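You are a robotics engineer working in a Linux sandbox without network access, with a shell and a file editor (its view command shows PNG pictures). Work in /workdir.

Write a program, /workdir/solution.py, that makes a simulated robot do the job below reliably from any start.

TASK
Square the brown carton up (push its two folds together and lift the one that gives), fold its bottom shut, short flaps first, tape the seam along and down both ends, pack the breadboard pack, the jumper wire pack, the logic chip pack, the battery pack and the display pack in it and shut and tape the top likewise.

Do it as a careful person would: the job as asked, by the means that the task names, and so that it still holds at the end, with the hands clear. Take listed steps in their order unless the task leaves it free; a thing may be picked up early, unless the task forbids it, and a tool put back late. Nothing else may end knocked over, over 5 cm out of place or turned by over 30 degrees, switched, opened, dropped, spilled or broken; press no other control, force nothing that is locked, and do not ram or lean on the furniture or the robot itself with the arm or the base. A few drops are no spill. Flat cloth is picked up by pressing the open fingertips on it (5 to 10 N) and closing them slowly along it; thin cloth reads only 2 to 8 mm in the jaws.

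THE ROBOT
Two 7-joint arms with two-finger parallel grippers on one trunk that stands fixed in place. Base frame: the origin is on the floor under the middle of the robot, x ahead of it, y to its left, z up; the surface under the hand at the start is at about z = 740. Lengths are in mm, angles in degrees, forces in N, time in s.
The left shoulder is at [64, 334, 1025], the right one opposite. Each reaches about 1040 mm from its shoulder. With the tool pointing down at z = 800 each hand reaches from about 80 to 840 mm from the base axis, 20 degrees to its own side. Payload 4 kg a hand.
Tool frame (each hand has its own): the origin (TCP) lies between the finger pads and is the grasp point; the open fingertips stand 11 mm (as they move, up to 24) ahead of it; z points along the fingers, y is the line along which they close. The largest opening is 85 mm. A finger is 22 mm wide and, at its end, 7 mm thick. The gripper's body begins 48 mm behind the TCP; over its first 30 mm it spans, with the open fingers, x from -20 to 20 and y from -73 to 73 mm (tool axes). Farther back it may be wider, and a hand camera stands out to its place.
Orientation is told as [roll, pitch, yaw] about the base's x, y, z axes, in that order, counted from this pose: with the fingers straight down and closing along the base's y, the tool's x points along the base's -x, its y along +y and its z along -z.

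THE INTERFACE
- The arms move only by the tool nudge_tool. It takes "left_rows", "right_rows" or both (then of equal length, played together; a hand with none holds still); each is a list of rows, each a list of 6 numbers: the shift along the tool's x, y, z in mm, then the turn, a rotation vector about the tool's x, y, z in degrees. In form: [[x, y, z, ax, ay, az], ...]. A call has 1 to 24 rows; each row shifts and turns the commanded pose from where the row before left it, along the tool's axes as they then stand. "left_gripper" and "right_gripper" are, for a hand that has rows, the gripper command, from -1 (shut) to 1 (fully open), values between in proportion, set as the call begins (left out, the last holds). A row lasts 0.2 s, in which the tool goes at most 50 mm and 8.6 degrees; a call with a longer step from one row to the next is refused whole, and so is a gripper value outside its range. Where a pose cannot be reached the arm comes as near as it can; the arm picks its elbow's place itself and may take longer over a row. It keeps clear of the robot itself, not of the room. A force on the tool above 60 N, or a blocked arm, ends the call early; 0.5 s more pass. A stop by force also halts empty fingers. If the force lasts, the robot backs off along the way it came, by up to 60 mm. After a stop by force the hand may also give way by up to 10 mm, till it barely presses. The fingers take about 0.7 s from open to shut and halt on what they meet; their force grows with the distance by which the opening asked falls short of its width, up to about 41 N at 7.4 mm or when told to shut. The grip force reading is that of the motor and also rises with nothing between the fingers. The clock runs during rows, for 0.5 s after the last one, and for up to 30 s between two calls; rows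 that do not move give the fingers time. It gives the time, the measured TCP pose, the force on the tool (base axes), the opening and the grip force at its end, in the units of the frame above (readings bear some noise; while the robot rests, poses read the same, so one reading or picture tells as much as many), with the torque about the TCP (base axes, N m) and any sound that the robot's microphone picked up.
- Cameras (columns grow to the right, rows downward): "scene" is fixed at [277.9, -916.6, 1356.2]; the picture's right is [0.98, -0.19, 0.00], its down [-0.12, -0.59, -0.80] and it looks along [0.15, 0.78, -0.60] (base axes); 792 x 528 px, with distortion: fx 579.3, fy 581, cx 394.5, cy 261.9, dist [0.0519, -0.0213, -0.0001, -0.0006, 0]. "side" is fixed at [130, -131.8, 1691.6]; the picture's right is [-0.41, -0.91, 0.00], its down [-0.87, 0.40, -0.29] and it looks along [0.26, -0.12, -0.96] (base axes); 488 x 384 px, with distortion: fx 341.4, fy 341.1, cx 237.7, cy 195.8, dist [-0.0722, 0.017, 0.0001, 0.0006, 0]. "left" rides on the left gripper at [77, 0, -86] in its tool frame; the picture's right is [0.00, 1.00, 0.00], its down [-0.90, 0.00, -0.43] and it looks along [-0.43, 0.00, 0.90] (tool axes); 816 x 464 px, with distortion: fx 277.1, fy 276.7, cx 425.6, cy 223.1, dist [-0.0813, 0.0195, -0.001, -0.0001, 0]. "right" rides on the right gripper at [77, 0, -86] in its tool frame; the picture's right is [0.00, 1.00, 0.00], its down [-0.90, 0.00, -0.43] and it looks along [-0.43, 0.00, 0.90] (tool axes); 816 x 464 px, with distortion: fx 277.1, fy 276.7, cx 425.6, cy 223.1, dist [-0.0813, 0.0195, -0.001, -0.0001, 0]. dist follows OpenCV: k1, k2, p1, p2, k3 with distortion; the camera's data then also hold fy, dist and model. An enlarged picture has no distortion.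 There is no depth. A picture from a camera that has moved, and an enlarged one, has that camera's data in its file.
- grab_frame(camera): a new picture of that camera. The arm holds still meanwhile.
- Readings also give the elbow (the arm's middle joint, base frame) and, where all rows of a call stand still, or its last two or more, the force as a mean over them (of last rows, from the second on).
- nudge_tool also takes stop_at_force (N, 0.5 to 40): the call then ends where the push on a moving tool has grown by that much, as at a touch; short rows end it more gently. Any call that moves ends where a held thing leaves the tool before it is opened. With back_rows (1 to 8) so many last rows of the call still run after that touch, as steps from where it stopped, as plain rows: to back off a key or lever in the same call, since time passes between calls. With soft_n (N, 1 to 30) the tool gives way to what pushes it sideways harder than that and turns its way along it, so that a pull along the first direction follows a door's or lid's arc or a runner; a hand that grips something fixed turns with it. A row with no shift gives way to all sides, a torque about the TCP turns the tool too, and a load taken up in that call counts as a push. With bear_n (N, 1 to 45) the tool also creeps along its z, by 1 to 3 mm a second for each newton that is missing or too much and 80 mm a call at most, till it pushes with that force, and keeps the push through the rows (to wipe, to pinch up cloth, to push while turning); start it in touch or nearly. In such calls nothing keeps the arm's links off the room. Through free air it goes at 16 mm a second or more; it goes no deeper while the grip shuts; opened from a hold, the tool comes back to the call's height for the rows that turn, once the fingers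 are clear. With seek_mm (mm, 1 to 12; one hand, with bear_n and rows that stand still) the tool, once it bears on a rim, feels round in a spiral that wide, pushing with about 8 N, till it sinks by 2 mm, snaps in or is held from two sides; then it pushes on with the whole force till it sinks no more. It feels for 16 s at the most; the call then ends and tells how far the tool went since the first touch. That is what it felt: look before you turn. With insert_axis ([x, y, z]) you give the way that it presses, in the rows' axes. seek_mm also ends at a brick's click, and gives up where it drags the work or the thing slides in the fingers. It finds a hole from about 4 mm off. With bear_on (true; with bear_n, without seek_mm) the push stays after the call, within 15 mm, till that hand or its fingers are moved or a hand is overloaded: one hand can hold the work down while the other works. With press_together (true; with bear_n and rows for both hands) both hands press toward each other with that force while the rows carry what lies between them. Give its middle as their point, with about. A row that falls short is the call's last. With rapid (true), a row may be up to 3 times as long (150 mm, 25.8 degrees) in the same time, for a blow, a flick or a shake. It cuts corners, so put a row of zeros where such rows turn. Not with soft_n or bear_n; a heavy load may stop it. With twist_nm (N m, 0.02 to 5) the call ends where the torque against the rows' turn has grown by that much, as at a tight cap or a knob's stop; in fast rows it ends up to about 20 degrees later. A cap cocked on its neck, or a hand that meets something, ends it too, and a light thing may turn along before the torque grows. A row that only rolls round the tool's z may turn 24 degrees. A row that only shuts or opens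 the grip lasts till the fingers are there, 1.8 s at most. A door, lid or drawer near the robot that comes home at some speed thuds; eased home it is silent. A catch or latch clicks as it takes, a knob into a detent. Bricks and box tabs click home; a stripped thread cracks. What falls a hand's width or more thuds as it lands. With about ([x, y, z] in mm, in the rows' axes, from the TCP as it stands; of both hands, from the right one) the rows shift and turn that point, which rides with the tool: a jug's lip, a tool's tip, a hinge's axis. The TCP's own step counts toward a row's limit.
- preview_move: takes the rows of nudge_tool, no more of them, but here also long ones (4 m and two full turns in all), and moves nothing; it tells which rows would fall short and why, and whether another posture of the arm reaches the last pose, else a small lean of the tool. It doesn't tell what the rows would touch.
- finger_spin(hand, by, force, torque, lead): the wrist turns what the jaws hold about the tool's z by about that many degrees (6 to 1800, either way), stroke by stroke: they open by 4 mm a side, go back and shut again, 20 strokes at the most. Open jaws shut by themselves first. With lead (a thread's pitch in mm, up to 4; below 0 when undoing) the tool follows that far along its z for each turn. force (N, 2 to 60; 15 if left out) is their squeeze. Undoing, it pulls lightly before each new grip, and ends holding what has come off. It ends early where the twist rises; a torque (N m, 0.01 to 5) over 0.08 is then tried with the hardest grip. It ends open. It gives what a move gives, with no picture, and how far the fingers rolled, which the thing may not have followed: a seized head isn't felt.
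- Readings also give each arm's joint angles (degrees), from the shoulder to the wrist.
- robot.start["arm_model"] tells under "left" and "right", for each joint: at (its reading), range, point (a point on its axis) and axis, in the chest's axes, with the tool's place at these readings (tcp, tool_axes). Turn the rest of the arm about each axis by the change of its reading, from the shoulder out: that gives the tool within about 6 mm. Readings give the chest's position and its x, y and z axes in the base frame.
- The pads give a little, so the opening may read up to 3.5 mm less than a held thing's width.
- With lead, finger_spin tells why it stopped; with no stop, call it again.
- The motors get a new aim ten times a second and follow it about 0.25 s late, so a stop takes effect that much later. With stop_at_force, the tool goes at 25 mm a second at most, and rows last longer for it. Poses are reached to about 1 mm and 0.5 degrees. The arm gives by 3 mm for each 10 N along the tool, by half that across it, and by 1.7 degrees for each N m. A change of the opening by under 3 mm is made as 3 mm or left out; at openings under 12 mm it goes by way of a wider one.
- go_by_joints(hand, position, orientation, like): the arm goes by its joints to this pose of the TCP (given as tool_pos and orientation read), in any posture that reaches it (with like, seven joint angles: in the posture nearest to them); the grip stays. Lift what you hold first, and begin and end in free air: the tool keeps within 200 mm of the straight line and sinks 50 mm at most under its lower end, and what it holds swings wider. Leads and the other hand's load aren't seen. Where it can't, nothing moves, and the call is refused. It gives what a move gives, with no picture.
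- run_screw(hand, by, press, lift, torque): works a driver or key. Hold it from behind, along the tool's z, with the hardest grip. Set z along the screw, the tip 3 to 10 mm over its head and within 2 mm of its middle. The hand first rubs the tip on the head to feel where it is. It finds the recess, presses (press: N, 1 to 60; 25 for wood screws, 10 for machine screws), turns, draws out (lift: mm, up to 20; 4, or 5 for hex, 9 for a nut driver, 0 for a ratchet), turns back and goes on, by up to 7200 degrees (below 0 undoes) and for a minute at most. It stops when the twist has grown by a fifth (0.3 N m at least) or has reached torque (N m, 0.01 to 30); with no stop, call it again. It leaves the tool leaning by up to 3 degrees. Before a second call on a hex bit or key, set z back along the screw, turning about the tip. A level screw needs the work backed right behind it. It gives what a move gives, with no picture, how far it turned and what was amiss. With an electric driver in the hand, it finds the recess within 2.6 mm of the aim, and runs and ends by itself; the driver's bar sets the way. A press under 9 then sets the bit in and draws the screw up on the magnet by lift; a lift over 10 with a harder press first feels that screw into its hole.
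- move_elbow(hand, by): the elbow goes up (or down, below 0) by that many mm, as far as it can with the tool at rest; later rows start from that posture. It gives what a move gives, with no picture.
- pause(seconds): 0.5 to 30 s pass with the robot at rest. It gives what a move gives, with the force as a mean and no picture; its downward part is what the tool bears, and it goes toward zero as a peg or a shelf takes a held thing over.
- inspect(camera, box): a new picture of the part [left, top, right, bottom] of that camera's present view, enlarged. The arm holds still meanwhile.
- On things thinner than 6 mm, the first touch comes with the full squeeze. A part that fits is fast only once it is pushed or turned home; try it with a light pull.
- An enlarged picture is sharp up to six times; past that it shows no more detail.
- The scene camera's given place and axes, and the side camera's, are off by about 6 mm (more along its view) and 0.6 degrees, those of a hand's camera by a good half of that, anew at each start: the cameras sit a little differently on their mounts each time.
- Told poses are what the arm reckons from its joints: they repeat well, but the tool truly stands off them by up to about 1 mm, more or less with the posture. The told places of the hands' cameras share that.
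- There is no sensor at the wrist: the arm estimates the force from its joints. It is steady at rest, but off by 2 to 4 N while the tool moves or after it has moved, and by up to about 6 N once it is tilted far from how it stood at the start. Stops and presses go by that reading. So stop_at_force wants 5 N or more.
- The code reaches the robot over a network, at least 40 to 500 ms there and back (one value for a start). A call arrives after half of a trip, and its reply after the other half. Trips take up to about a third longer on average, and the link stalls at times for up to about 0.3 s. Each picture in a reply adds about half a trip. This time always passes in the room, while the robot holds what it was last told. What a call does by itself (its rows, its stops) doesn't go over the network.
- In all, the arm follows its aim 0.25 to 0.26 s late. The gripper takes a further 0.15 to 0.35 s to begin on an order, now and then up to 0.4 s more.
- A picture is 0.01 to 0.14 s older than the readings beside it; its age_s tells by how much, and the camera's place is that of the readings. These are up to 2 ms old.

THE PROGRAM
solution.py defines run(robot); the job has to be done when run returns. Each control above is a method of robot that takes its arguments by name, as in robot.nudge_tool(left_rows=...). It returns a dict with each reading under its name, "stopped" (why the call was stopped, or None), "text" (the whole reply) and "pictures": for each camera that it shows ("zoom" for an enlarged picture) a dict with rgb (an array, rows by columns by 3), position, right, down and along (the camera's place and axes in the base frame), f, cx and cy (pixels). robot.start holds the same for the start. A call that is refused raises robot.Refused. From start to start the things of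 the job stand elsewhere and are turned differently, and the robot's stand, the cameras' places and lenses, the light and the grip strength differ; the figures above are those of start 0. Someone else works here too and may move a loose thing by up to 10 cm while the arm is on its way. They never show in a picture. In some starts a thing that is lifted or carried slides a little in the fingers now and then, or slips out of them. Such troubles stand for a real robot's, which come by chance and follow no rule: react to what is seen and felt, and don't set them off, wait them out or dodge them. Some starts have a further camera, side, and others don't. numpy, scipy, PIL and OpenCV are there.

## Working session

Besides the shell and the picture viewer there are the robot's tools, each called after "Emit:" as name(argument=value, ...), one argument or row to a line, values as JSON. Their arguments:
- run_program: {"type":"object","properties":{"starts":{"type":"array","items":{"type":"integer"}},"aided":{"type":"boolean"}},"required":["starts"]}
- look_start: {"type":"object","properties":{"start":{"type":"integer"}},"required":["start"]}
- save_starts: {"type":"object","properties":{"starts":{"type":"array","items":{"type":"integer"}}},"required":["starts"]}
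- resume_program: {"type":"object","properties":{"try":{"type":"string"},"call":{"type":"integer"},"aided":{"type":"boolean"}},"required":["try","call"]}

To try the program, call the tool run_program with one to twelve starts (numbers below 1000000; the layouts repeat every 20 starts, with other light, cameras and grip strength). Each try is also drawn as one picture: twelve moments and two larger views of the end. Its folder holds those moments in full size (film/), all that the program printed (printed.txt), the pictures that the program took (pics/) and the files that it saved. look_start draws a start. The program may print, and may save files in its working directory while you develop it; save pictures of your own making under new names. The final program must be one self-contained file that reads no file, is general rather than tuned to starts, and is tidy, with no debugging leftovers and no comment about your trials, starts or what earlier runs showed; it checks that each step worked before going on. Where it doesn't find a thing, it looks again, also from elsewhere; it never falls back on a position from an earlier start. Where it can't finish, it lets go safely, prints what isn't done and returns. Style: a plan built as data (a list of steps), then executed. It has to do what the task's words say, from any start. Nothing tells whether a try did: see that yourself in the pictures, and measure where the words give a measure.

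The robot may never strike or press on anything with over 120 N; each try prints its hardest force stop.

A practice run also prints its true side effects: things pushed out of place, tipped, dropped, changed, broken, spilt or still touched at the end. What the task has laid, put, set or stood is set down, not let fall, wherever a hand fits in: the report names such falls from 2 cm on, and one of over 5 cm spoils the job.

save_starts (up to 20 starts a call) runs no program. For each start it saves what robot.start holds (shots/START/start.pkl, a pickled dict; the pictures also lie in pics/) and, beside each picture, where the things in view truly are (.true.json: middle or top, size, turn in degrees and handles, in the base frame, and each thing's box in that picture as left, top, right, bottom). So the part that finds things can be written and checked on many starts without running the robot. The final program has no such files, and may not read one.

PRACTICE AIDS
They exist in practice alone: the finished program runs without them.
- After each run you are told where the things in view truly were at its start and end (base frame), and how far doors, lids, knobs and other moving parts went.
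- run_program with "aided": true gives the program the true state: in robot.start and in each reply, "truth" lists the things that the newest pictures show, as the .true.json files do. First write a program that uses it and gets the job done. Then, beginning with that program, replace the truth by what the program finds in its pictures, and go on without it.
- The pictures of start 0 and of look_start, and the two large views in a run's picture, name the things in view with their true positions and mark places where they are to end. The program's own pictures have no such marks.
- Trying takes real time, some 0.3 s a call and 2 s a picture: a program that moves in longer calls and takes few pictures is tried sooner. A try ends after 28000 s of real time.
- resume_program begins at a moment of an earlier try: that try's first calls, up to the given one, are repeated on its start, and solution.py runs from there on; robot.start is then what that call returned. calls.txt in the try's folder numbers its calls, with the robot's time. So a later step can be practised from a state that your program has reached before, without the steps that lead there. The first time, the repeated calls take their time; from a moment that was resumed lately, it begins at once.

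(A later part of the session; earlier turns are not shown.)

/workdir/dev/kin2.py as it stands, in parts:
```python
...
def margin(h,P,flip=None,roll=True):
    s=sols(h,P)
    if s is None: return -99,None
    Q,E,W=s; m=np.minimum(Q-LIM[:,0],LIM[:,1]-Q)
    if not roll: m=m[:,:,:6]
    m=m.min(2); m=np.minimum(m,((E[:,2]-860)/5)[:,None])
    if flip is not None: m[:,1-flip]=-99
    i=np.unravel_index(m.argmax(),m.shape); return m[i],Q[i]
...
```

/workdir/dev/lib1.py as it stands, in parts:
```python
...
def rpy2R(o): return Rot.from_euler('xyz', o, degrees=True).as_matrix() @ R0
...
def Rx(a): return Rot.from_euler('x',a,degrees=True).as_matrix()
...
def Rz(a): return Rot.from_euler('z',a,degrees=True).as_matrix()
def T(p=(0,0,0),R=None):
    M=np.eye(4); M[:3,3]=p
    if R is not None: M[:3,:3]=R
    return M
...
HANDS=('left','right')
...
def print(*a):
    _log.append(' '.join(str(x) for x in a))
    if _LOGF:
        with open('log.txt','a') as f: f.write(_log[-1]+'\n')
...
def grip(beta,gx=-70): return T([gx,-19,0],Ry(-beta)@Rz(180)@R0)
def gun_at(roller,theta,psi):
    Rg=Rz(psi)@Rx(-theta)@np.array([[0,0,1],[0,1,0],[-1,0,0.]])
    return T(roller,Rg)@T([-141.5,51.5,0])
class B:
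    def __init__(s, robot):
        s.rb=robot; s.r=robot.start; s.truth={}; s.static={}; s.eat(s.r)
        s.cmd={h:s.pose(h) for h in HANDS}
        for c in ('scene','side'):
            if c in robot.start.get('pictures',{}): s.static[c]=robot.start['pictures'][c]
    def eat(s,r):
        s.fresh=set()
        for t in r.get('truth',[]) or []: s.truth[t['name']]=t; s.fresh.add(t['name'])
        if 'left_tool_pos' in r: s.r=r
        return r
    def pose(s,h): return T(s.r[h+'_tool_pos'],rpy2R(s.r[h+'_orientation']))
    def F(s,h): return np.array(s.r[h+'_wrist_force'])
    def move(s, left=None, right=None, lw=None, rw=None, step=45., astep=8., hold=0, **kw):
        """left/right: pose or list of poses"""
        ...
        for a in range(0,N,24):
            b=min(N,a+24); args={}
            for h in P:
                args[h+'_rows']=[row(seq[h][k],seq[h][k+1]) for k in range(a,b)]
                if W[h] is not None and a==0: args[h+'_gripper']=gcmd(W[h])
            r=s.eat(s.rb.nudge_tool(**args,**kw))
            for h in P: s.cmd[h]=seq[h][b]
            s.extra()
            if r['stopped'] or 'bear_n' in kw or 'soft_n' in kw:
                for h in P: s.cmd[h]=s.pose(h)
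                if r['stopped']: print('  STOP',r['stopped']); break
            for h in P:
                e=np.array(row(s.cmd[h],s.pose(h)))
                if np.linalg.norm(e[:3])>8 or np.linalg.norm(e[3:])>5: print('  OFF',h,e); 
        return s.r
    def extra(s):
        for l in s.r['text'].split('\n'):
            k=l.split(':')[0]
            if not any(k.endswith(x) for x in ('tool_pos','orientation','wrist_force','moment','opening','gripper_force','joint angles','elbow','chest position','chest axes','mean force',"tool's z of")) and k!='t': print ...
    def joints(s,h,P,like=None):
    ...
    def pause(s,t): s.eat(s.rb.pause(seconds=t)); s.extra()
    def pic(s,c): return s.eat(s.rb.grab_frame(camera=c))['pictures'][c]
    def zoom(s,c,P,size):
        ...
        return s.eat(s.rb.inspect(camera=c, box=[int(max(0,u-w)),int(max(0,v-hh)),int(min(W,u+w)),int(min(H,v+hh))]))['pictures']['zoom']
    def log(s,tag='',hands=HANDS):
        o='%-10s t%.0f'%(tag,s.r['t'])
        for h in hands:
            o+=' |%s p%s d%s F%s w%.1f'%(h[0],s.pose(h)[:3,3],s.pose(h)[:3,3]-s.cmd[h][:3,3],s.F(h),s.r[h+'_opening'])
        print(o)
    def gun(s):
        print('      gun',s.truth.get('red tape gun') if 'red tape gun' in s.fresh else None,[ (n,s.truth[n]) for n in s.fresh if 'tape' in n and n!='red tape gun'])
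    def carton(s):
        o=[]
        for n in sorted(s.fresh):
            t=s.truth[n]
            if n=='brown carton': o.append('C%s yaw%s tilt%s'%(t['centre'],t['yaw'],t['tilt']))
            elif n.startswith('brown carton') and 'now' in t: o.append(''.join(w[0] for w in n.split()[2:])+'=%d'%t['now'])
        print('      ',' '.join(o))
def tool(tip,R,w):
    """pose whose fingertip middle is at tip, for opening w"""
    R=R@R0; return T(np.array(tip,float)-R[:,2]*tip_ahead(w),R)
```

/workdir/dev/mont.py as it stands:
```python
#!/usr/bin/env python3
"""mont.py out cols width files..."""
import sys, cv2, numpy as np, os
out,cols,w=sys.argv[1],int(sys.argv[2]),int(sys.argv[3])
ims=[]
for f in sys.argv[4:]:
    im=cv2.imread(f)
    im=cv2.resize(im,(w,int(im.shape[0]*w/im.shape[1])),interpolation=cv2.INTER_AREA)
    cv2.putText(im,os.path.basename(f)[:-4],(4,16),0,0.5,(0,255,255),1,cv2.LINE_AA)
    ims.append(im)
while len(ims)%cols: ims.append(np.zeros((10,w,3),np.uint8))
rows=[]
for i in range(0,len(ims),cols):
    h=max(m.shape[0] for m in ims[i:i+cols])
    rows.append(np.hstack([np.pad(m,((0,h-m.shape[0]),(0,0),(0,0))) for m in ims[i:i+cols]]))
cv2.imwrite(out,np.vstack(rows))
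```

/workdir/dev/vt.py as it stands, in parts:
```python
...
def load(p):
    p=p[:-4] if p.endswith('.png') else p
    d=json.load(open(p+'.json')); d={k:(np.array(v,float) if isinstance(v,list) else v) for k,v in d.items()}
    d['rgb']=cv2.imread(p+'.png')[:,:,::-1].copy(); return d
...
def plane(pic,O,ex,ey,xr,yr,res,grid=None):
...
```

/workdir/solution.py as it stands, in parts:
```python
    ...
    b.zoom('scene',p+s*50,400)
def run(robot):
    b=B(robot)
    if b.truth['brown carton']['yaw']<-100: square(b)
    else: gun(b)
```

View /workdir/view/a.png

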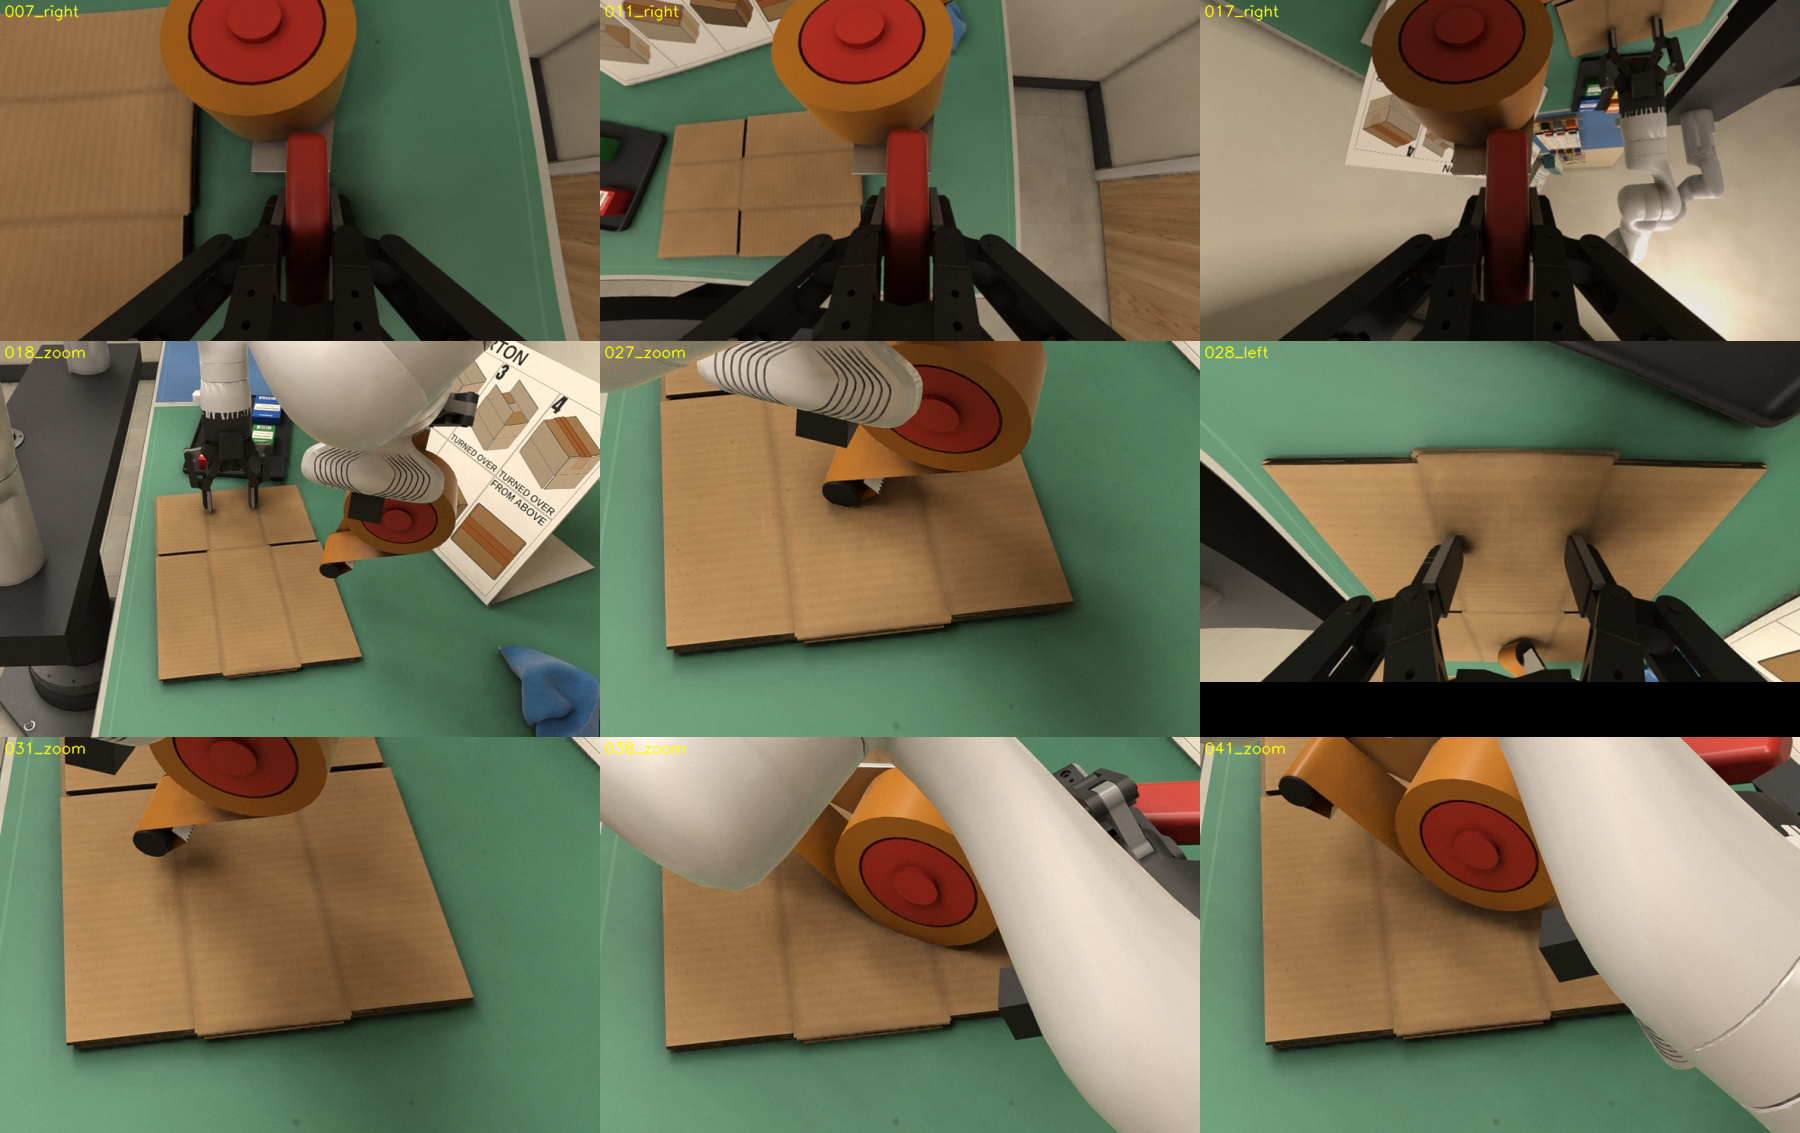

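```bash
cd /workdir; sed -n 8,17p runs/005_start7/calls.txt | tr '\n' ';'; python3 - <<'E'
s=open('dev/lib1.py').read()
s=s.replace("""            if r['stopped'] or 'bear_n' in kw or 'soft_n' in kw:
                for h in P: s.cmd[h]=s.pose(h)
                if r['stopped']: print('  STOP',r['stopped']); break
""","""            if 'out of reach' in r['text']:
                for h in P: s.cmd[h]=s.pose(h)
                raise Short()
            if r['stopped'] or 'bear_n' in kw or 'soft_n' in kw:
                for h in P: s.cmd[h]=s.pose(h)
                if r['stopped']: break
""")
s=s.replace("class B:","class Short(Exception): pass\nclass B:")
s=s.replace("print('  TXT',l)","print('  TXT',l[:260].replace(\"the force on the tool changed by as much as was asked; the commanded pose now lies on the row's line, as far along as the tool got\",'touch'))")
s=s.replace("""            o+=' |%s p%s d%s F%s w%.1f'%(h[0],s.pose(h)[:3,3],s.pose(h)[:3,3]-s.cmd[h][:3,3],s.F(h),s.r[h+'_opening'])
        print(o)""","""            o+=' |%s d%s F%s w%.0f'%(h[0],f1(s.pose(h)[:3,3]-s.cmd[h][:3,3]),f1(s.F(h)),s.r[h+'_opening'])
        print(o+' | '+s.cs(only))""")
s=s.replace("def log(s,tag='',hands=HANDS):","def log(s,tag='',hands=HANDS,only=None):").replace("o='%-10s t%.0f'%(tag,s.r['t'])","o='%s #%d t%.0f'%(tag,s.n,s.r['t'])")
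s=s.replace("s.rb=robot; s.r=robot.start;","s.n=-1; s.rb=robot; s.r=robot.start;").replace("        s.fresh=set()\n","        s.fresh=set(); s.n+=1\n")
s=s.replace("    def carton(s):\n","    def carton(s): print('      ',s.cs())\n    def cs(s,only=None):\n")
s=s.replace("o.append('C%s yaw%s tilt%s'%(t['centre'],t['yaw'],t['tilt']))","o.append('C(%d,%d,%d) y%d t%d'%(*t['centre'],t['yaw'],t['tilt']))")
s=s.replace("and 'now' in t: o.append(''.join(w[0] for w in n.split()[2:])+'=%d'%t['now'])\n        print('      ',' '.join(o))","and 'now' in t:\n                k=''.join(w[0] for w in n.split()[2:])\n                if abs(t['now'])>=1.5 and (only is None or k in only): o.append(k+'=%d'%round(t['now']))\n        return ' '.join(o)")
s=s.replace("print('      gun',s.truth.get('red tape gun') if 'red tape gun' in s.fresh else None,","t=s.truth.get('red tape gun') if 'red tape gun' in s.fresh else None\n        print('      gun',t and (t['centre'],t['yaw'],t['tilt'],t['handles']),")
s=s.replace("def tool(","def f1(v): return '('+','.join('%.1f'%x for x in v)+')'\ndef tool(")
s+='''
def run(robot):
    b=B(robot)
    try: main(b)
    except Short: print('SHORT'); b.pic('scene')
'''
open('dev/lib1.py','w').write(s)
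E
cat > dev/e5.py <<'E'
def main(b):
    g=grip(29,-71.5); R=['right']
    C=T([386,-276,740],Rz(6))
    psi=-110; z=np.array([0,0,1.]); s=Rz(psi)@[0,-1,0]
    p=(C@[85,-200,0,1])[:3]
    b.pic('scene')
    b.move(right=gun_at(p+z*35,-20,psi)@g,hold=3); b.log('pre',R); b.gun()
    for d in (23,21,19,17):
        b.move(right=gun_at(p+z*d,-20,psi)@g,step=4,hold=3); b.log('press%d'%d,R); b.gun()
    for k in range(4):
        b.move(right=T(s*25)@b.cmd['right'],step=6); b.log('draw',R)
    b.zoom('scene',p+s*50,400)
    b.move(right=T(z*25+s*40)@b.cmd['right'],step=6); b.log('up',R); b.gun()
    b.zoom('scene',p+s*50,400)
E
cat dev/lib1.py dev/e5.py > solution.py
```

```text
8 18.4 s grab_frame;9 24.4 s nudge_tool;10 25.8 s nudge_tool;11 27.0 s nudge_tool;12 28.4 s nudge_tool;13 28.7 s grab_frame;14 29.2 s inspect;15 31.2 s nudge_tool;16 33.1 s nudge_tool;17 35.0 s nudge_tool;
```

Emit:
resume_program(
  try="005_start7",
  call=14,
  aided=true,
)

```text
start 7: the program ran to its end; ended at 50 s after 14 calls; force stops 0; side effects: parcel left is still touched; tape gun is still touched; picture: runs/006_start7/film.png
truly, at the start (base frame, mm): brown carton middle [386.0, -276.0, 742.0], turned -84.0 degrees; breadboard pack middle [463.0, 83.0, 753.0], turned 170.0 degrees; brown carton inside top [347.0, -280.0, 818.0], turned -84.0 degrees; jumper wire pack middle [381.0, 107.0, 758.0], turned 170.0 degrees; logic chip pack middle [446.0, -30.0, 756.0], turned 170.0 degrees; battery pack middle [366.0, 5.0, 757.0], turned 170.0 degrees; display pack middle [351.0, -84.0, 755.0], turned 170.0 degrees; black goods tray middle [410.0, 11.0, 746.0], turned 170.0 degrees; brown carton back top flap middle [485.0, -417.0, 751.0], turned to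 0.0 degrees (shut 90.0, open 0.0); orange resistor module middle [528.0, 198.0, 767.0], turned -90.0 degrees; brown carton back wall middle [401.0, -425.0, 751.0], turned to 178.0 degrees (shut 90.0, open 0.0); brown carton right wall middle [404.0, -455.0, 744.0], turned to 2.0 degrees (shut 90.0, open 0.0); red tape gun middle [435.0, -593.0, 769.0], turned 2.0 degrees; brown carton left wall middle [383.0, -246.0, 748.0], turned to 2.0 degrees (shut 90.0, open 0.0); link module middle [579.0, 198.0, 767.0], turned -90.0 degrees; brown carton left top flap middle [463.0, -238.0, 748.0], turned to 0.0 degrees (shut 90.0, open 0.0)
truly, at the end (base frame, mm): brown carton middle [386.0, -276.0, 742.0], turned -84.0 degrees; breadboard pack middle [463.0, 83.0, 753.0], turned 170.0 degrees; brown carton inside top [347.0, -280.0, 818.0], turned -84.0 degrees; jumper wire pack middle [381.0, 107.0, 758.0], turned 170.0 degrees; logic chip pack middle [446.0, -30.0, 756.0], turned 170.0 degrees; battery pack middle [366.0, 5.0, 757.0], turned 170.0 degrees; display pack middle [351.0, -84.0, 755.0], turned 170.0 degrees; brown carton left wall middle [383.0, -246.0, 748.0], turned to 2.0 degrees (shut 90.0, open 0.0); brown carton left bottom flap middle [304.0, -254.0, 748.0], turned to 0.0 degrees (shut 90.0, open 0.0); brown carton left top flap middle [463.0, -238.0, 748.0], turned to 0.0 degrees (shut 90.0, open 0.0); red tape gun middle [363.0, -405.0, 933.0], turned 11.0 degrees; brown carton front bottom flap middle [303.0, -285.0, 742.0], turned to 0.0 degrees (shut 90.0, open 0.0); brown carton front top flap middle [470.0, -268.0, 742.0], turned to 0.1 degrees (shut 90.0, open 0.0); brown carton back wall middle [401.0, -425.0, 751.0], turned to 178.0 degrees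 (shut 90.0, open 0.0); brown carton back bottom flap middle [318.0, -434.0, 751.0], turned to 0.0 degrees (shut 90.0, open 0.0); brown carton back top flap middle [485.0, -417.0, 751.0], turned to 0.4 degrees (shut 90.0, open 0.0)
truly, parts that move: brown carton back top flap turns from 90 (shut) to 0 (open) degrees: 0 at the start, 0 to 0.6 on the way, 0.4 at the end; brown carton back wall turns from 90 (shut) to 0 (open) degrees: 178 at the start, 178 to 178 on the way, 178 at the end; brown carton right wall turns from 90 (shut) to 0 (open) degrees: 2 at the start, 2 to 2 on the way, 2 at the end; brown carton left wall turns from 90 (shut) to 0 (open) degrees: 2 at the start, 2 to 2 on the way, 2 at the end; brown carton left top flap turns from 90 (shut) to 0 (open) degrees: 0 at the start, 0 to 0 on the way, 0 at the end; brown carton right bottom flap turns from 90 (shut) to 0 (open) degrees: -0 at the start, -0 to -0 on the way, -0 at the end; brown carton back bottom flap turns from 90 (shut) to 0 (open) degrees: 0 at the start, 0 to 0 on the way, 0 at the end; brown carton front bottom flap turns from 90 (shut) to 0 (open) degrees: 0 at the start, 0 to 0 on the way, 0 at the end
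```

```bash
cd /workdir; cat > dev/last.sh <<'E'
#!/bin/bash
# last.sh [cols width npics]: print log of newest run and montage its pictures
d=${D:-$(ls -d /workdir/runs/* | tail -1)}; echo $d; cut -c1-${CW:-190} $d/log.txt | tail -${N:-60}; tail -5 $d/printed.txt
cd $d/pics; f=$(ls *.png | grep -v '^000' | grep -E "${G:-.}" | tail -${3:-6}); [ -n "$f" ] && /workdir/dev/mont.py /workdir/view/a.png ${1:-3} ${2:-500} $f
E
chmod +x dev/last.sh; dev/last.sh 2 600 2
```

```text
/workdir/runs/006_start7
pre #2 t32 |r d(-0.3,0.2,0.2) F(0.2,-2.8,-4.8) w22 | C(386,-276,742) y-84 t0 bw=178 lw=2
      gun ([494.0, -453.0, 925.0], 11.0, 101, [[443.0, -455.0, 1006.0]]) []
press23 #3 t34 |r d(-0.4,-0.2,1.2) F(0.2,-3.7,-1.6) w22 | C(386,-276,742) y-84 t0 bw=178 lw=2
      gun ([494.0, -453.0, 914.0], 12.0, 101, [[443.0, -455.0, 994.0]]) []
press21 #4 t36 |r d(-0.6,-0.1,2.8) F(-0.6,-3.8,3.4) w22 | C(386,-276,742) y-84 t0 bw=178 lw=2
      gun ([494.0, -453.0, 914.0], 12.0, 101, [[442.0, -455.0, 994.0]]) []
press19 #5 t37 |r d(-0.6,0.0,4.1) F(-0.4,-4.2,7.7) w22 | C(386,-276,742) y-84 t0 bw=178 lw=2
      gun ([494.0, -453.0, 914.0], 11.0, 101, [[442.0, -455.0, 993.0]]) []
press17 #6 t39 |r d(-0.6,-0.3,5.8) F(-0.5,-4.1,10.3) w22 | C(386,-276,742) y-84 t0 bw=178 lw=2
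      gun ([495.0, -453.0, 914.0], 12.0, 101, [[442.0, -455.0, 993.0]]) []
draw #7 t41 |r d(0.3,-0.6,5.4) F(1.5,-3.1,7.1) w22 | C(386,-276,742) y-84 t0 bw=178 lw=2
draw #8 t42 |r d(0.6,-0.1,5.1) F(3.8,-2.7,8.2) w22 | C(386,-276,742) y-84 t0 bw=178 lw=2
draw #9 t44 |r d(1.0,0.2,5.1) F(3.6,-2.8,10.2) w22 | C(386,-276,742) y-84 t0 bw=178 lw=2
draw #10 t46 |r d(0.1,0.1,5.5) F(0.6,-2.4,9.2) w22 | C(386,-276,742) y-84 t0 bw=178 lw=2
up #13 t50 |r d(-0.0,0.3,0.3) F(2.7,-3.6,-4.5) w22 | C(386,-276,742) y-84 t0 bw=178 lw=2
      gun ([362.0, -405.0, 933.0], 11.0, 101, [[312.0, -407.0, 1013.0]]) []
```

View /workdir/view/a.png

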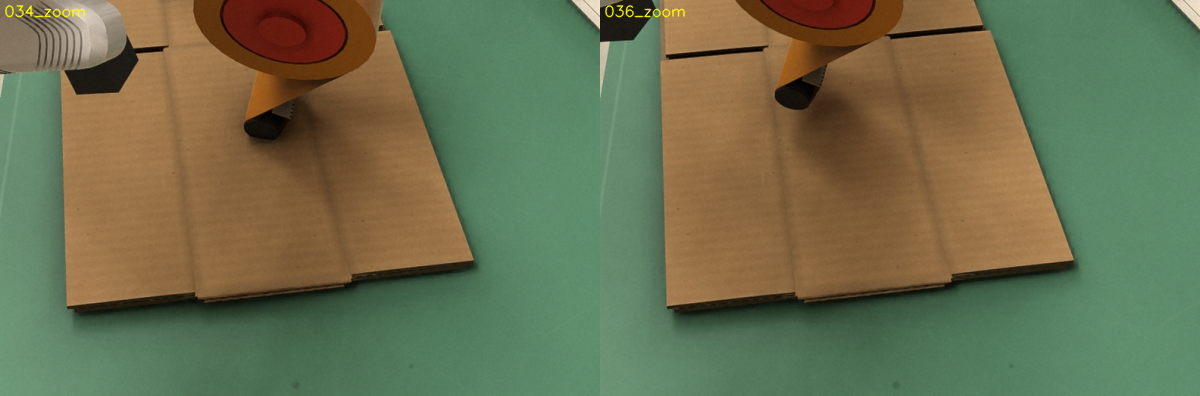

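```bash
cd /workdir; cat > dev/e5.py <<'E'
def main(b):
    g=grip(41,-71.5); R=['right']
    C=T([386,-276,740],Rz(6))
    psi=-110; z=np.array([0,0,1.]); s=Rz(psi)@[0,-1,0]
    p=(C@[35,-190,0,1])[:3]
    b.pic('scene')
    b.move(right=gun_at(p+z*35,-20,psi)@g,hold=3); b.log('pre',R); b.gun()
    for d in (22,19):
        b.move(right=gun_at(p+z*d,-20,psi)@g,step=4,hold=3); b.log('press%d'%d,R); b.gun()
    b.move(right=T(s*50)@b.cmd['right'],step=6); b.log('draw',R)
    b.zoom('scene',p+s*50,400)
    b.move(right=[gun_at(p+s*50+z*19,a,psi)@g for a in (-10,0,10,20,30)],astep=4); b.log('turn',R)
    b.move(right=T(s*50)@b.cmd['right'],step=6); b.log('draw',R)
    b.move(right=T(z*25+s*40)@b.cmd['right'],step=6); b.log('up',R); b.gun()
    b.move(right=gun_at(p+s*140+z*45,-20,psi)@g); b.log('up',R); b.gun()
    b.zoom('scene',p+s*50,400)
E
cat dev/lib1.py dev/e5.py > solution.py
```

```text
(no output)
```

Emit:
resume_program(
  try="005_start7",
  call=14,
  aided=true,
)

```text
start 7: the program ran to its end; ended at 51 s after 12 calls; force stops 0; side effects: parcel left is still touched; tape gun is still touched; picture: runs/007_start7/film.png
truly, at the start (base frame, mm): brown carton middle [386.0, -276.0, 742.0], turned -84.0 degrees; breadboard pack middle [463.0, 83.0, 753.0], turned 170.0 degrees; brown carton inside top [347.0, -280.0, 818.0], turned -84.0 degrees; jumper wire pack middle [381.0, 107.0, 758.0], turned 170.0 degrees; logic chip pack middle [446.0, -30.0, 756.0], turned 170.0 degrees; battery pack middle [366.0, 5.0, 757.0], turned 170.0 degrees; display pack middle [351.0, -84.0, 755.0], turned 170.0 degrees; black goods tray middle [410.0, 11.0, 746.0], turned 170.0 degrees; brown carton back top flap middle [485.0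, -417.0, 751.0], turned to 0.0 degrees (shut 90.0, open 0.0); orange resistor module middle [528.0, 198.0, 767.0], turned -90.0 degrees; brown carton back wall middle [401.0, -425.0, 751.0], turned to 178.0 degrees (shut 90.0, open 0.0); brown carton right wall middle [404.0, -455.0, 744.0], turned to 2.0 degrees (shut 90.0, open 0.0); red tape gun middle [435.0, -593.0, 769.0], turned 2.0 degrees; brown carton left wall middle [383.0, -246.0, 748.0], turned to 2.0 degrees (shut 90.0, open 0.0); link module middle [579.0, 198.0, 767.0], turned -90.0 degrees; brown carton left top flap middle [463.0, -238.0, 748.0], turned to 0.0 degrees (shut 90.0, open 0.0)
truly, at the end (base frame, mm): brown carton middle [386.0, -276.0, 742.0], turned -84.0 degrees; breadboard pack middle [463.0, 83.0, 753.0], turned 170.0 degrees; brown carton inside top [347.0, -280.0, 818.0], turned -84.0 degrees; jumper wire pack middle [381.0, 107.0, 758.0], turned 170.0 degrees; logic chip pack middle [446.0, -30.0, 756.0], turned 170.0 degrees; battery pack middle [366.0, 5.0, 757.0], turned 170.0 degrees; display pack middle [351.0, -84.0, 755.0], turned 170.0 degrees; brown carton left wall middle [383.0, -246.0, 748.0], turned to 2.0 degrees (shut 90.0, open 0.0); brown carton left bottom flap middle [304.0, -254.0, 748.0], turned to 0.0 degrees (shut 90.0, open 0.0); brown carton left top flap middle [463.0, -238.0, 748.0], turned to 0.0 degrees (shut 90.0, open 0.0); red tape gun middle [306.0, -416.0, 935.0], turned -21.0 degrees; brown carton front bottom flap middle [303.0, -285.0, 742.0], turned to 0.1 degrees (shut 90.0, open 0.0); brown carton front top flap middle [470.0, -268.0, 742.0], turned to 0.1 degrees (shut 90.0, open 0.0); brown carton back wall middle [401.0, -425.0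, 751.0], turned to 178.0 degrees (shut 90.0, open 0.0); brown carton back bottom flap middle [318.0, -434.0, 751.0], turned to 0.4 degrees (shut 90.0, open 0.0); brown carton back top flap middle [485.0, -417.0, 751.0], turned to 0.0 degrees (shut 90.0, open 0.0)
truly, parts that move: brown carton back top flap turns from 90 (shut) to 0 (open) degrees: 0 at the start, 0 to 0 on the way, 0 at the end; brown carton back wall turns from 90 (shut) to 0 (open) degrees: 178 at the start, 178 to 178 on the way, 178 at the end; brown carton right wall turns from 90 (shut) to 0 (open) degrees: 2 at the start, 2 to 2 on the way, 2 at the end; brown carton left wall turns from 90 (shut) to 0 (open) degrees: 2 at the start, 2 to 2 on the way, 2 at the end; brown carton left top flap turns from 90 (shut) to 0 (open) degrees: 0 at the start, 0 to 0 on the way, 0 at the end; brown carton left bottom flap turns from 90 (shut) to 0 (open) degrees: 0 at the start, 0 to 0 on the way, 0 at the end; brown carton front bottom flap turns from 90 (shut) to 0 (open) degrees: 0 at the start, 0 to 0.1 on the way, 0.1 at the end; brown carton front top flap turns from 90 (shut) to 0 (open) degrees: 0 at the start, 0 to 0.1 on the way, 0.1 at the end
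```

```bash
cd /workdir; dev/last.sh 2 600 2
```

```text
/workdir/runs/007_start7
pre #2 t32 |r d(-0.2,0.0,0.0) F(-0.3,-3.2,-3.7) w22 | C(386,-276,742) y-84 t0 bw=178 lw=2
      gun ([438.0, -463.0, 924.0], -20.0, 90, [[393.0, -446.0, 1006.0]]) []
press22 #3 t34 |r d(-0.9,-0.5,3.2) F(0.4,-2.7,4.1) w22 | C(386,-276,742) y-84 t0 bw=178 lw=2
      gun ([438.0, -464.0, 915.0], -21.0, 90, [[392.0, -447.0, 996.0]]) []
press19 #4 t36 |r d(-0.9,-0.3,5.8) F(-0.5,-2.9,10.1) w22 | C(386,-276,742) y-84 t0 bw=178 lw=2
      gun ([439.0, -464.0, 914.0], -21.0, 90, [[392.0, -446.0, 996.0]]) []
draw #5 t39 |r d(1.1,-1.7,4.6) F(1.3,-2.7,6.4) w22 | C(386,-276,742) y-84 t0 bw=178 lw=2
turn #8 t43 |r d(-1.1,-0.7,2.5) F(-0.5,-0.9,4.3) w22 | C(386,-276,742) y-84 t0 bw=178 lw=2
draw #9 t46 |r d(-0.1,-0.3,2.3) F(0.1,-1.6,3.1) w22 | C(386,-276,742) y-84 t0 lw=2 rw=2
up #10 t48 |r d(-0.0,-0.3,-0.1) F(1.0,-2.4,-3.6) w22 | C(386,-276,742) y-84 t0 bw=178 lw=2 rw=2
      gun ([415.0, -455.0, 881.0], 161.0, 89, [[445.0, -465.0, 971.0]]) []
up #11 t51 |r d(0.4,-0.4,0.8) F(0.8,-2.0,-5.0) w22 | C(386,-276,742) y-84 t0 bw=178 lw=2
      gun ([306.0, -416.0, 934.0], -21.0, 90, [[263.0, -399.0, 1017.0]]) []
```

View /workdir/view/a.png

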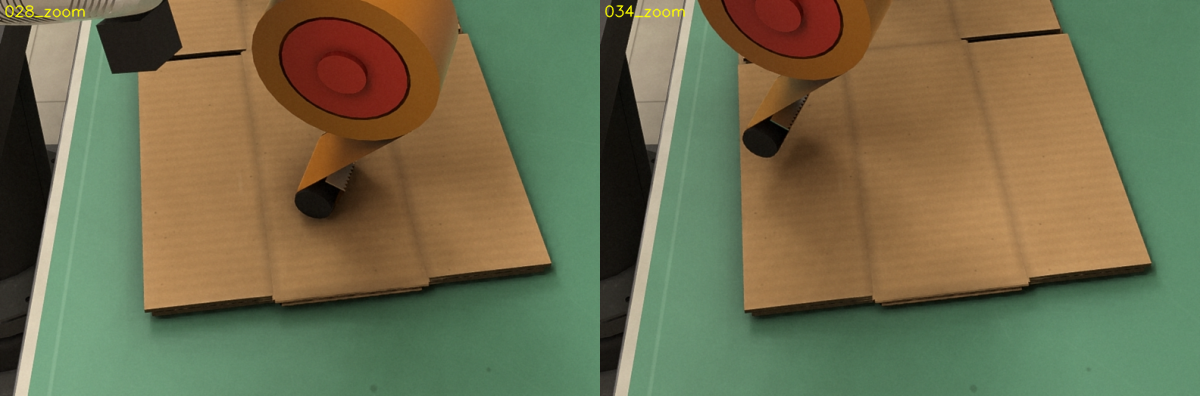

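```bash
cd /workdir; cat > /tmp/a.py <<'E'
from vt import *
from lib1 import rpy2R
import pickle
ims=[]
for s,h,ax in ((0,'right',0),(7,'right',0),(17,'left',1)):
    d=pickle.load(open(f'shots/{s}/start.pkl','rb')); p=d['pictures']['scene']; R=rpy2R(d[h+'_orientation'])
    ims.append(plane(p,d[h+'_tool_pos'],R[:,ax],-R[:,2],(-130,130),(-40,260),0.55,20))
cv2.imwrite('view/a.png',np.hstack(ims))
E
./py /tmp/a.py
```

```text
(no output)
```

View /workdir/view/a.png

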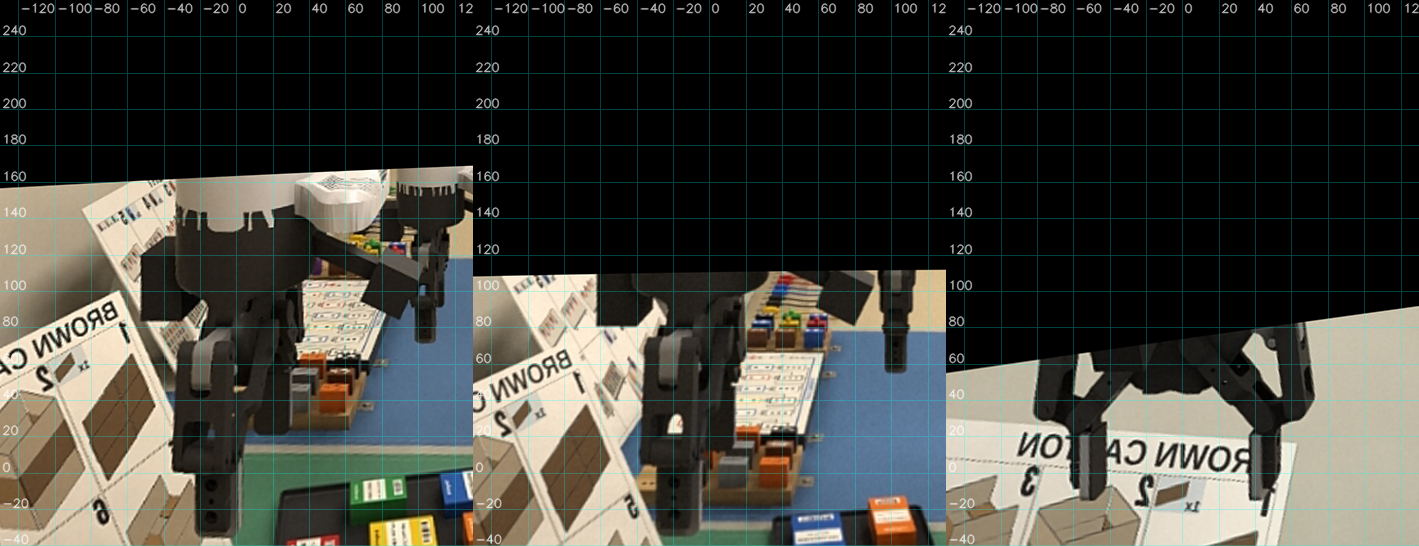

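```bash
cd /workdir
cat > dev/e6.py <<'E'
def main(b):
    t=b.truth['brown carton']; C=T([t['centre'][0],t['centre'][1],740],Rz(t['yaw']+90)); mid=(C@[0,-50,60,1])[:3]
    w=44; W=('rw','lw'); R=['right']
    RL=Rx(-40)@Rz(-90); RR=Rx(10)@Rz(90)
    b.move(left=C@tool([0,116,200],RL,w),right=C@tool([0,-274,200],RR,w),lw=w,rw=w); b.log('above')
    b.move(left=C@tool([0,116,8],RL,w),right=C@tool([0,-274,3],RR,w),step=30); b.log('down')
    b.move(left=C@tool([0,108,8],RL,w),right=C@tool([0,-266,3],RR,w),step=5); b.log('near')
    F0=b.F('right')
    for u in range(-263,-240,3):
        b.move(right=C@tool([0,u,3],RR,w),step=5); b.log('push%d'%u,only=W)
        if (b.F('right')-F0)@C[:3,1]<-7: break
    r=-105-u
    for a in (4,8,15,22,30,45,60,75,90):
        c,s_=np.cos(np.radians(a)),np.sin(np.radians(a))
        b.move(right=C@tool([0,-105-150*c-(r-150),3+150*s_-min(a,20)*.5],RR,w),step=8); b.log('arc%d'%a,only=W)
        if a in (30,90): b.zoom('scene',mid,600)
    for d in (10,20,40,70):
        b.move(right=C@tool([0,-105-(r-150)-d,4+150-10-d*.2],RR,w),step=8); b.log('back%d'%d,R,only=W)
    b.zoom('scene',mid,600)
    b.pause(5); b.carton()
E
cat dev/lib1.py dev/e6.py > solution.py
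```

```text
(no output)
```

Emit:
run_program(
  starts=[17],
  aided=true,
)

```text
start 17: the program ran to its end; ended at 3 s after 2 calls; force stops 0; side effects: none; picture: runs/008_start17/film.png
truly, at the start (base frame, mm): brown carton middle [382.0, -163.0, 742.0], turned -77.0 degrees; breadboard pack middle [479.0, 35.0, 753.0], turned 83.0 degrees; brown carton inside top [344.0, -172.0, 818.0], turned -77.0 degrees; jumper wire pack middle [499.0, 118.0, 758.0], turned 83.0 degrees; logic chip pack middle [365.0, 47.0, 756.0], turned 83.0 degrees; battery pack middle [397.0, 128.0, 757.0], turned 83.0 degrees; display pack middle [306.0, 138.0, 755.0], turned 83.0 degrees; brown carton back wall middle [417.0, -309.0, 751.0], turned to 178.0 degrees (shut 90.0, open 0.0); brown carton back top flap middle [498.0, -289.0, 751.0], turned to 0.0 degrees (shut 90.0, open 0.0); brown carton back bottom flap middle [335.0, -328.0, 751.0], turned to 0.0 degrees (shut 90.0, open 0.0); red tape gun middle [405.0, -512.0, 769.0], turned 7.0 degrees; brown carton front top flap middle [464.0, -144.0, 742.0], turned to 0.0 degrees (shut 90.0, open 0.0); black goods tray middle [405.0, 84.0, 746.0], turned 83.0 degrees; brown carton left wall middle [375.0, -134.0, 748.0], turned to 2.0 degrees (shut 90.0, open 0.0); brown carton left top flap middle [453.0, -115.0, 748.0], turned to 0.0 degrees (shut 90.0, open 0.0); brown carton front bottom flap middle [301.0, -182.0, 742.0], turned to 0.0 degrees (shut 90.0, open 0.0)
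truly, at the end (base frame, mm): brown carton middle [382.0, -163.0, 742.0], turned -77.0 degrees; breadboard pack middle [479.0, 35.0, 753.0], turned 83.0 degrees; brown carton inside top [344.0, -172.0, 818.0], turned -77.0 degrees; jumper wire pack middle [499.0, 118.0, 758.0], turned 83.0 degrees; logic chip pack middle [365.0, 47.0, 756.0], turned 83.0 degrees; battery pack middle [397.0, 128.0, 757.0], turned 83.0 degrees; display pack middle [306.0, 138.0, 755.0], turned 83.0 degrees; brown carton back wall middle [417.0, -309.0, 751.0], turned to 178.0 degrees (shut 90.0, open 0.0); red tape gun middle [405.0, -512.0, 769.0], turned 7.0 degrees; brown carton back top flap middle [498.0, -289.0, 751.0], turned to 0.0 degrees (shut 90.0, open 0.0); brown carton right bottom flap middle [346.0, -357.0, 744.0], turned to -0.0 degrees (shut 90.0, open 0.0); brown carton back bottom flap middle [335.0, -328.0, 751.0], turned to 0.0 degrees (shut 90.0, open 0.0); black goods tray middle [405.0, 84.0, 746.0], turned 83.0 degrees; brown carton left top flap middle [453.0, -115.0, 748.0], turned to 0.0 degrees (shut 90.0, open 0.0); brown carton left wall middle [375.0, -134.0, 748.0], turned to 2.0 degrees (shut 90.0, open 0.0); brown carton front top flap middle [464.0, -144.0, 742.0], turned to 0.0 degrees (shut 90.0, open 0.0)
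truly, parts that move: brown carton back wall turns from 90 (shut) to 0 (open) degrees: 178 at the start, 178 to 178 on the way, 178 at the end; brown carton back top flap turns from 90 (shut) to 0 (open) degrees: 0 at the start, 0 to 0 on the way, 0 at the end; brown carton back bottom flap turns from 90 (shut) to 0 (open) degrees: 0 at the start, 0 to 0 on the way, 0 at the end; brown carton front top flap turns from 90 (shut) to 0 (open) degrees: 0 at the start, 0 to 0 on the way, 0 at the end; brown carton left wall turns from 90 (shut) to 0 (open) degrees: 2 at the start, 2 to 2 on the way, 2 at the end; brown carton left top flap turns from 90 (shut) to 0 (open) degrees: 0 at the start, 0 to 0 on the way, 0 at the end; brown carton front bottom flap turns from 90 (shut) to 0 (open) degrees: 0 at the start, 0 to 0 on the way, 0 at the end; brown carton left bottom flap turns from 90 (shut) to 0 (open) degrees: 0 at the start, 0 to 0 on the way, 0 at the end
```

```bash
cd /workdir; dev/last.sh 3 500 3
```

```text
/workdir/runs/008_start17
  TXT right hand out of reach, approached as far as the arm can: row 8 (row 8: joint 6, 7 at its end (1 is at the shoulder); short by 7.0 mm and 4.0 degrees)
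SHORT
```

View /workdir/view/a.png

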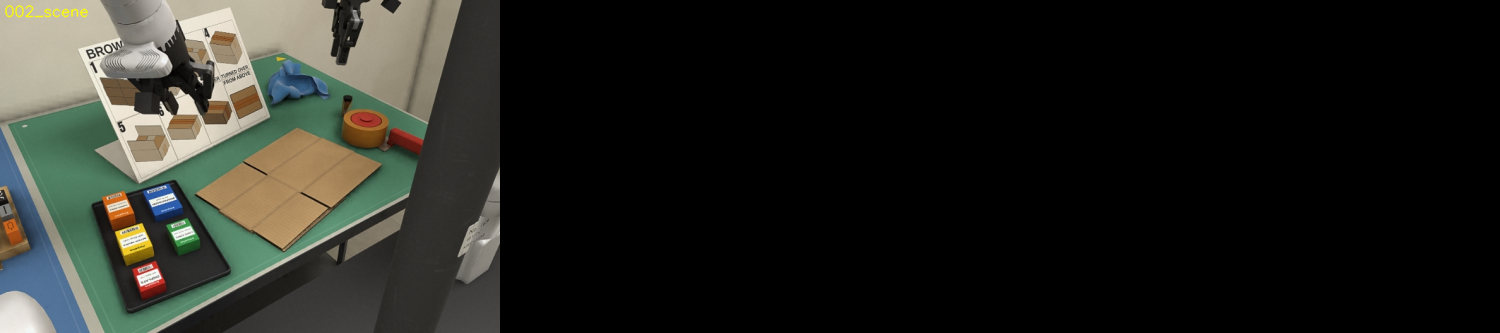

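```bash
cd /workdir; cat > /tmp/a.py <<'E'
import pickle, numpy as np
for s in range(20):
    d=pickle.load(open(f'shots/{s}/start.pkl','rb'))
    f=lambda v:' '.join('%4d'%x for x in v)
    print('%2d'%s,'L',f(d['left_tool_pos']),'|',f(d['left_joint angles']),' R',f(d['right_tool_pos']),'|',f(d['right_joint angles']),'ch',f(d['chest position']),int(d['left_orientation'][2]),int(d['right_orientation'][2]))
E
./py /tmp/a.py
```

```text
 0 L  376   -6  976 |   44   24   -3   88    1   67  131  R  429 -456 1082 |   10   11   37   88   -7   82 -152 ch    0    0 1024 0 0
 1 L  450   89 1035 |   14   23  -26   81   10   77  139  R  500 -324  996 |  -38   34  -65   89   32   76  149 ch    0    0 1024 0 0
 2 L  517  164 1021 |    3   28  -26   77   12   77  149  R  482 -251 1061 |  -32   33  -74   82   31   87  139 ch    0    0 1024 0 0
 3 L  519  158 1008 |    3   29  -27   78   13   75  148  R  520 -368 1047 |   31   28   58   81  -24   83 -152 ch    0    0 1024 0 0
 4 L  375   14 1047 |   43   19   -2   82    0   78  134  R  467 -444 1011 |   18   21   48   93  -16   72 -147 ch    0    0 1024 0 0
 5 L  535   93 1009 |   10   35  -30   68   17   80  141  R  460 -289 1075 |  -42   32  -81   85   31   89  142 ch    0    0 1024 0 0
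 6 L  516  168 1037 |   -1   28  -35   75   16   80  147  R  498 -380  988 |   28   26   52   92  -21   71 -152 ch    0    0 1024 0 0
 7 L  376    4 1004 |   34   23  -17   86    6   71  128  R  482 -423 1083 |   30   25   67   81  -23   88 -144 ch    0    0 1024 0 0
 8 L  490  235 1017 |  -21   28  -53   86   23   76  146  R  520 -155 1038 |   -4   32  -45   73   22   83  141 ch    0    0 1024 0 0
 9 L  458   34  990 |   35   28   -1   79    0   72  142  R  466 -418 1073 |   29   19   59   85  -17   83 -149 ch    0    0 1024 0 0
10 L  531  114 1009 |    8   33  -29   71   15   78  143  R  545 -291  984 |  -28   39  -59   81   34   78  147 ch    0    0 1024 0 0
11 L  484  544 1002 |   -3   26   36   83  -16   74 -138  R  448 -307 1048 |  -48   37  -89   91   37   88  137 ch    0    0 1024 0 0
12 L  490  531 1007 |   -2   26   36   83  -16   75 -140  R  481 -495 1083 |   11   24   52   77  -18   87 -140 ch    0    0 1024 0 0
13 L  455   61  989 |   18   27  -24   83   11   71  135  R  480 -254 1012 |  -25   26  -54   90   22   74  148 ch    0    0 1024 0 0
14 L  530  115  978 |    6   34  -30   75   17   74  141  R  482 -251 1029 |  -33   37  -77   87   36   84  135 ch    0    0 1024 0 0
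15 L  525  139 1035 |    3   31  -33   71   17   81  144  R  497 -217 1051 |  -19   29  -56   79   24   83  144 ch    0    0 1024 0 0
16 L  438  141 1079 |    4   17  -30   81    9   83  144  R  527 -340 1016 |  -38   39  -69   81   36   83  150 ch    0    0 1024 0 0
17 L  454   66 1082 |   26   23  -11   71    4   86  142  R  442 -315 1037 |  -49   38  -91   93   39   87  136 ch    0    0 1024 0 0
18 L  446  107 1031 |    7   23  -33   83   13   76  138  R  462 -352 1052 |   48   26   78   91  -25   83 -148 ch    0    0 1024 0 0
19 L  519  159 1029 |    4   28  -26   75   12   79  149  R  456 -295 1057 |  -44   35  -85   88   35   88  139 ch    0    0 1025 0 0
```

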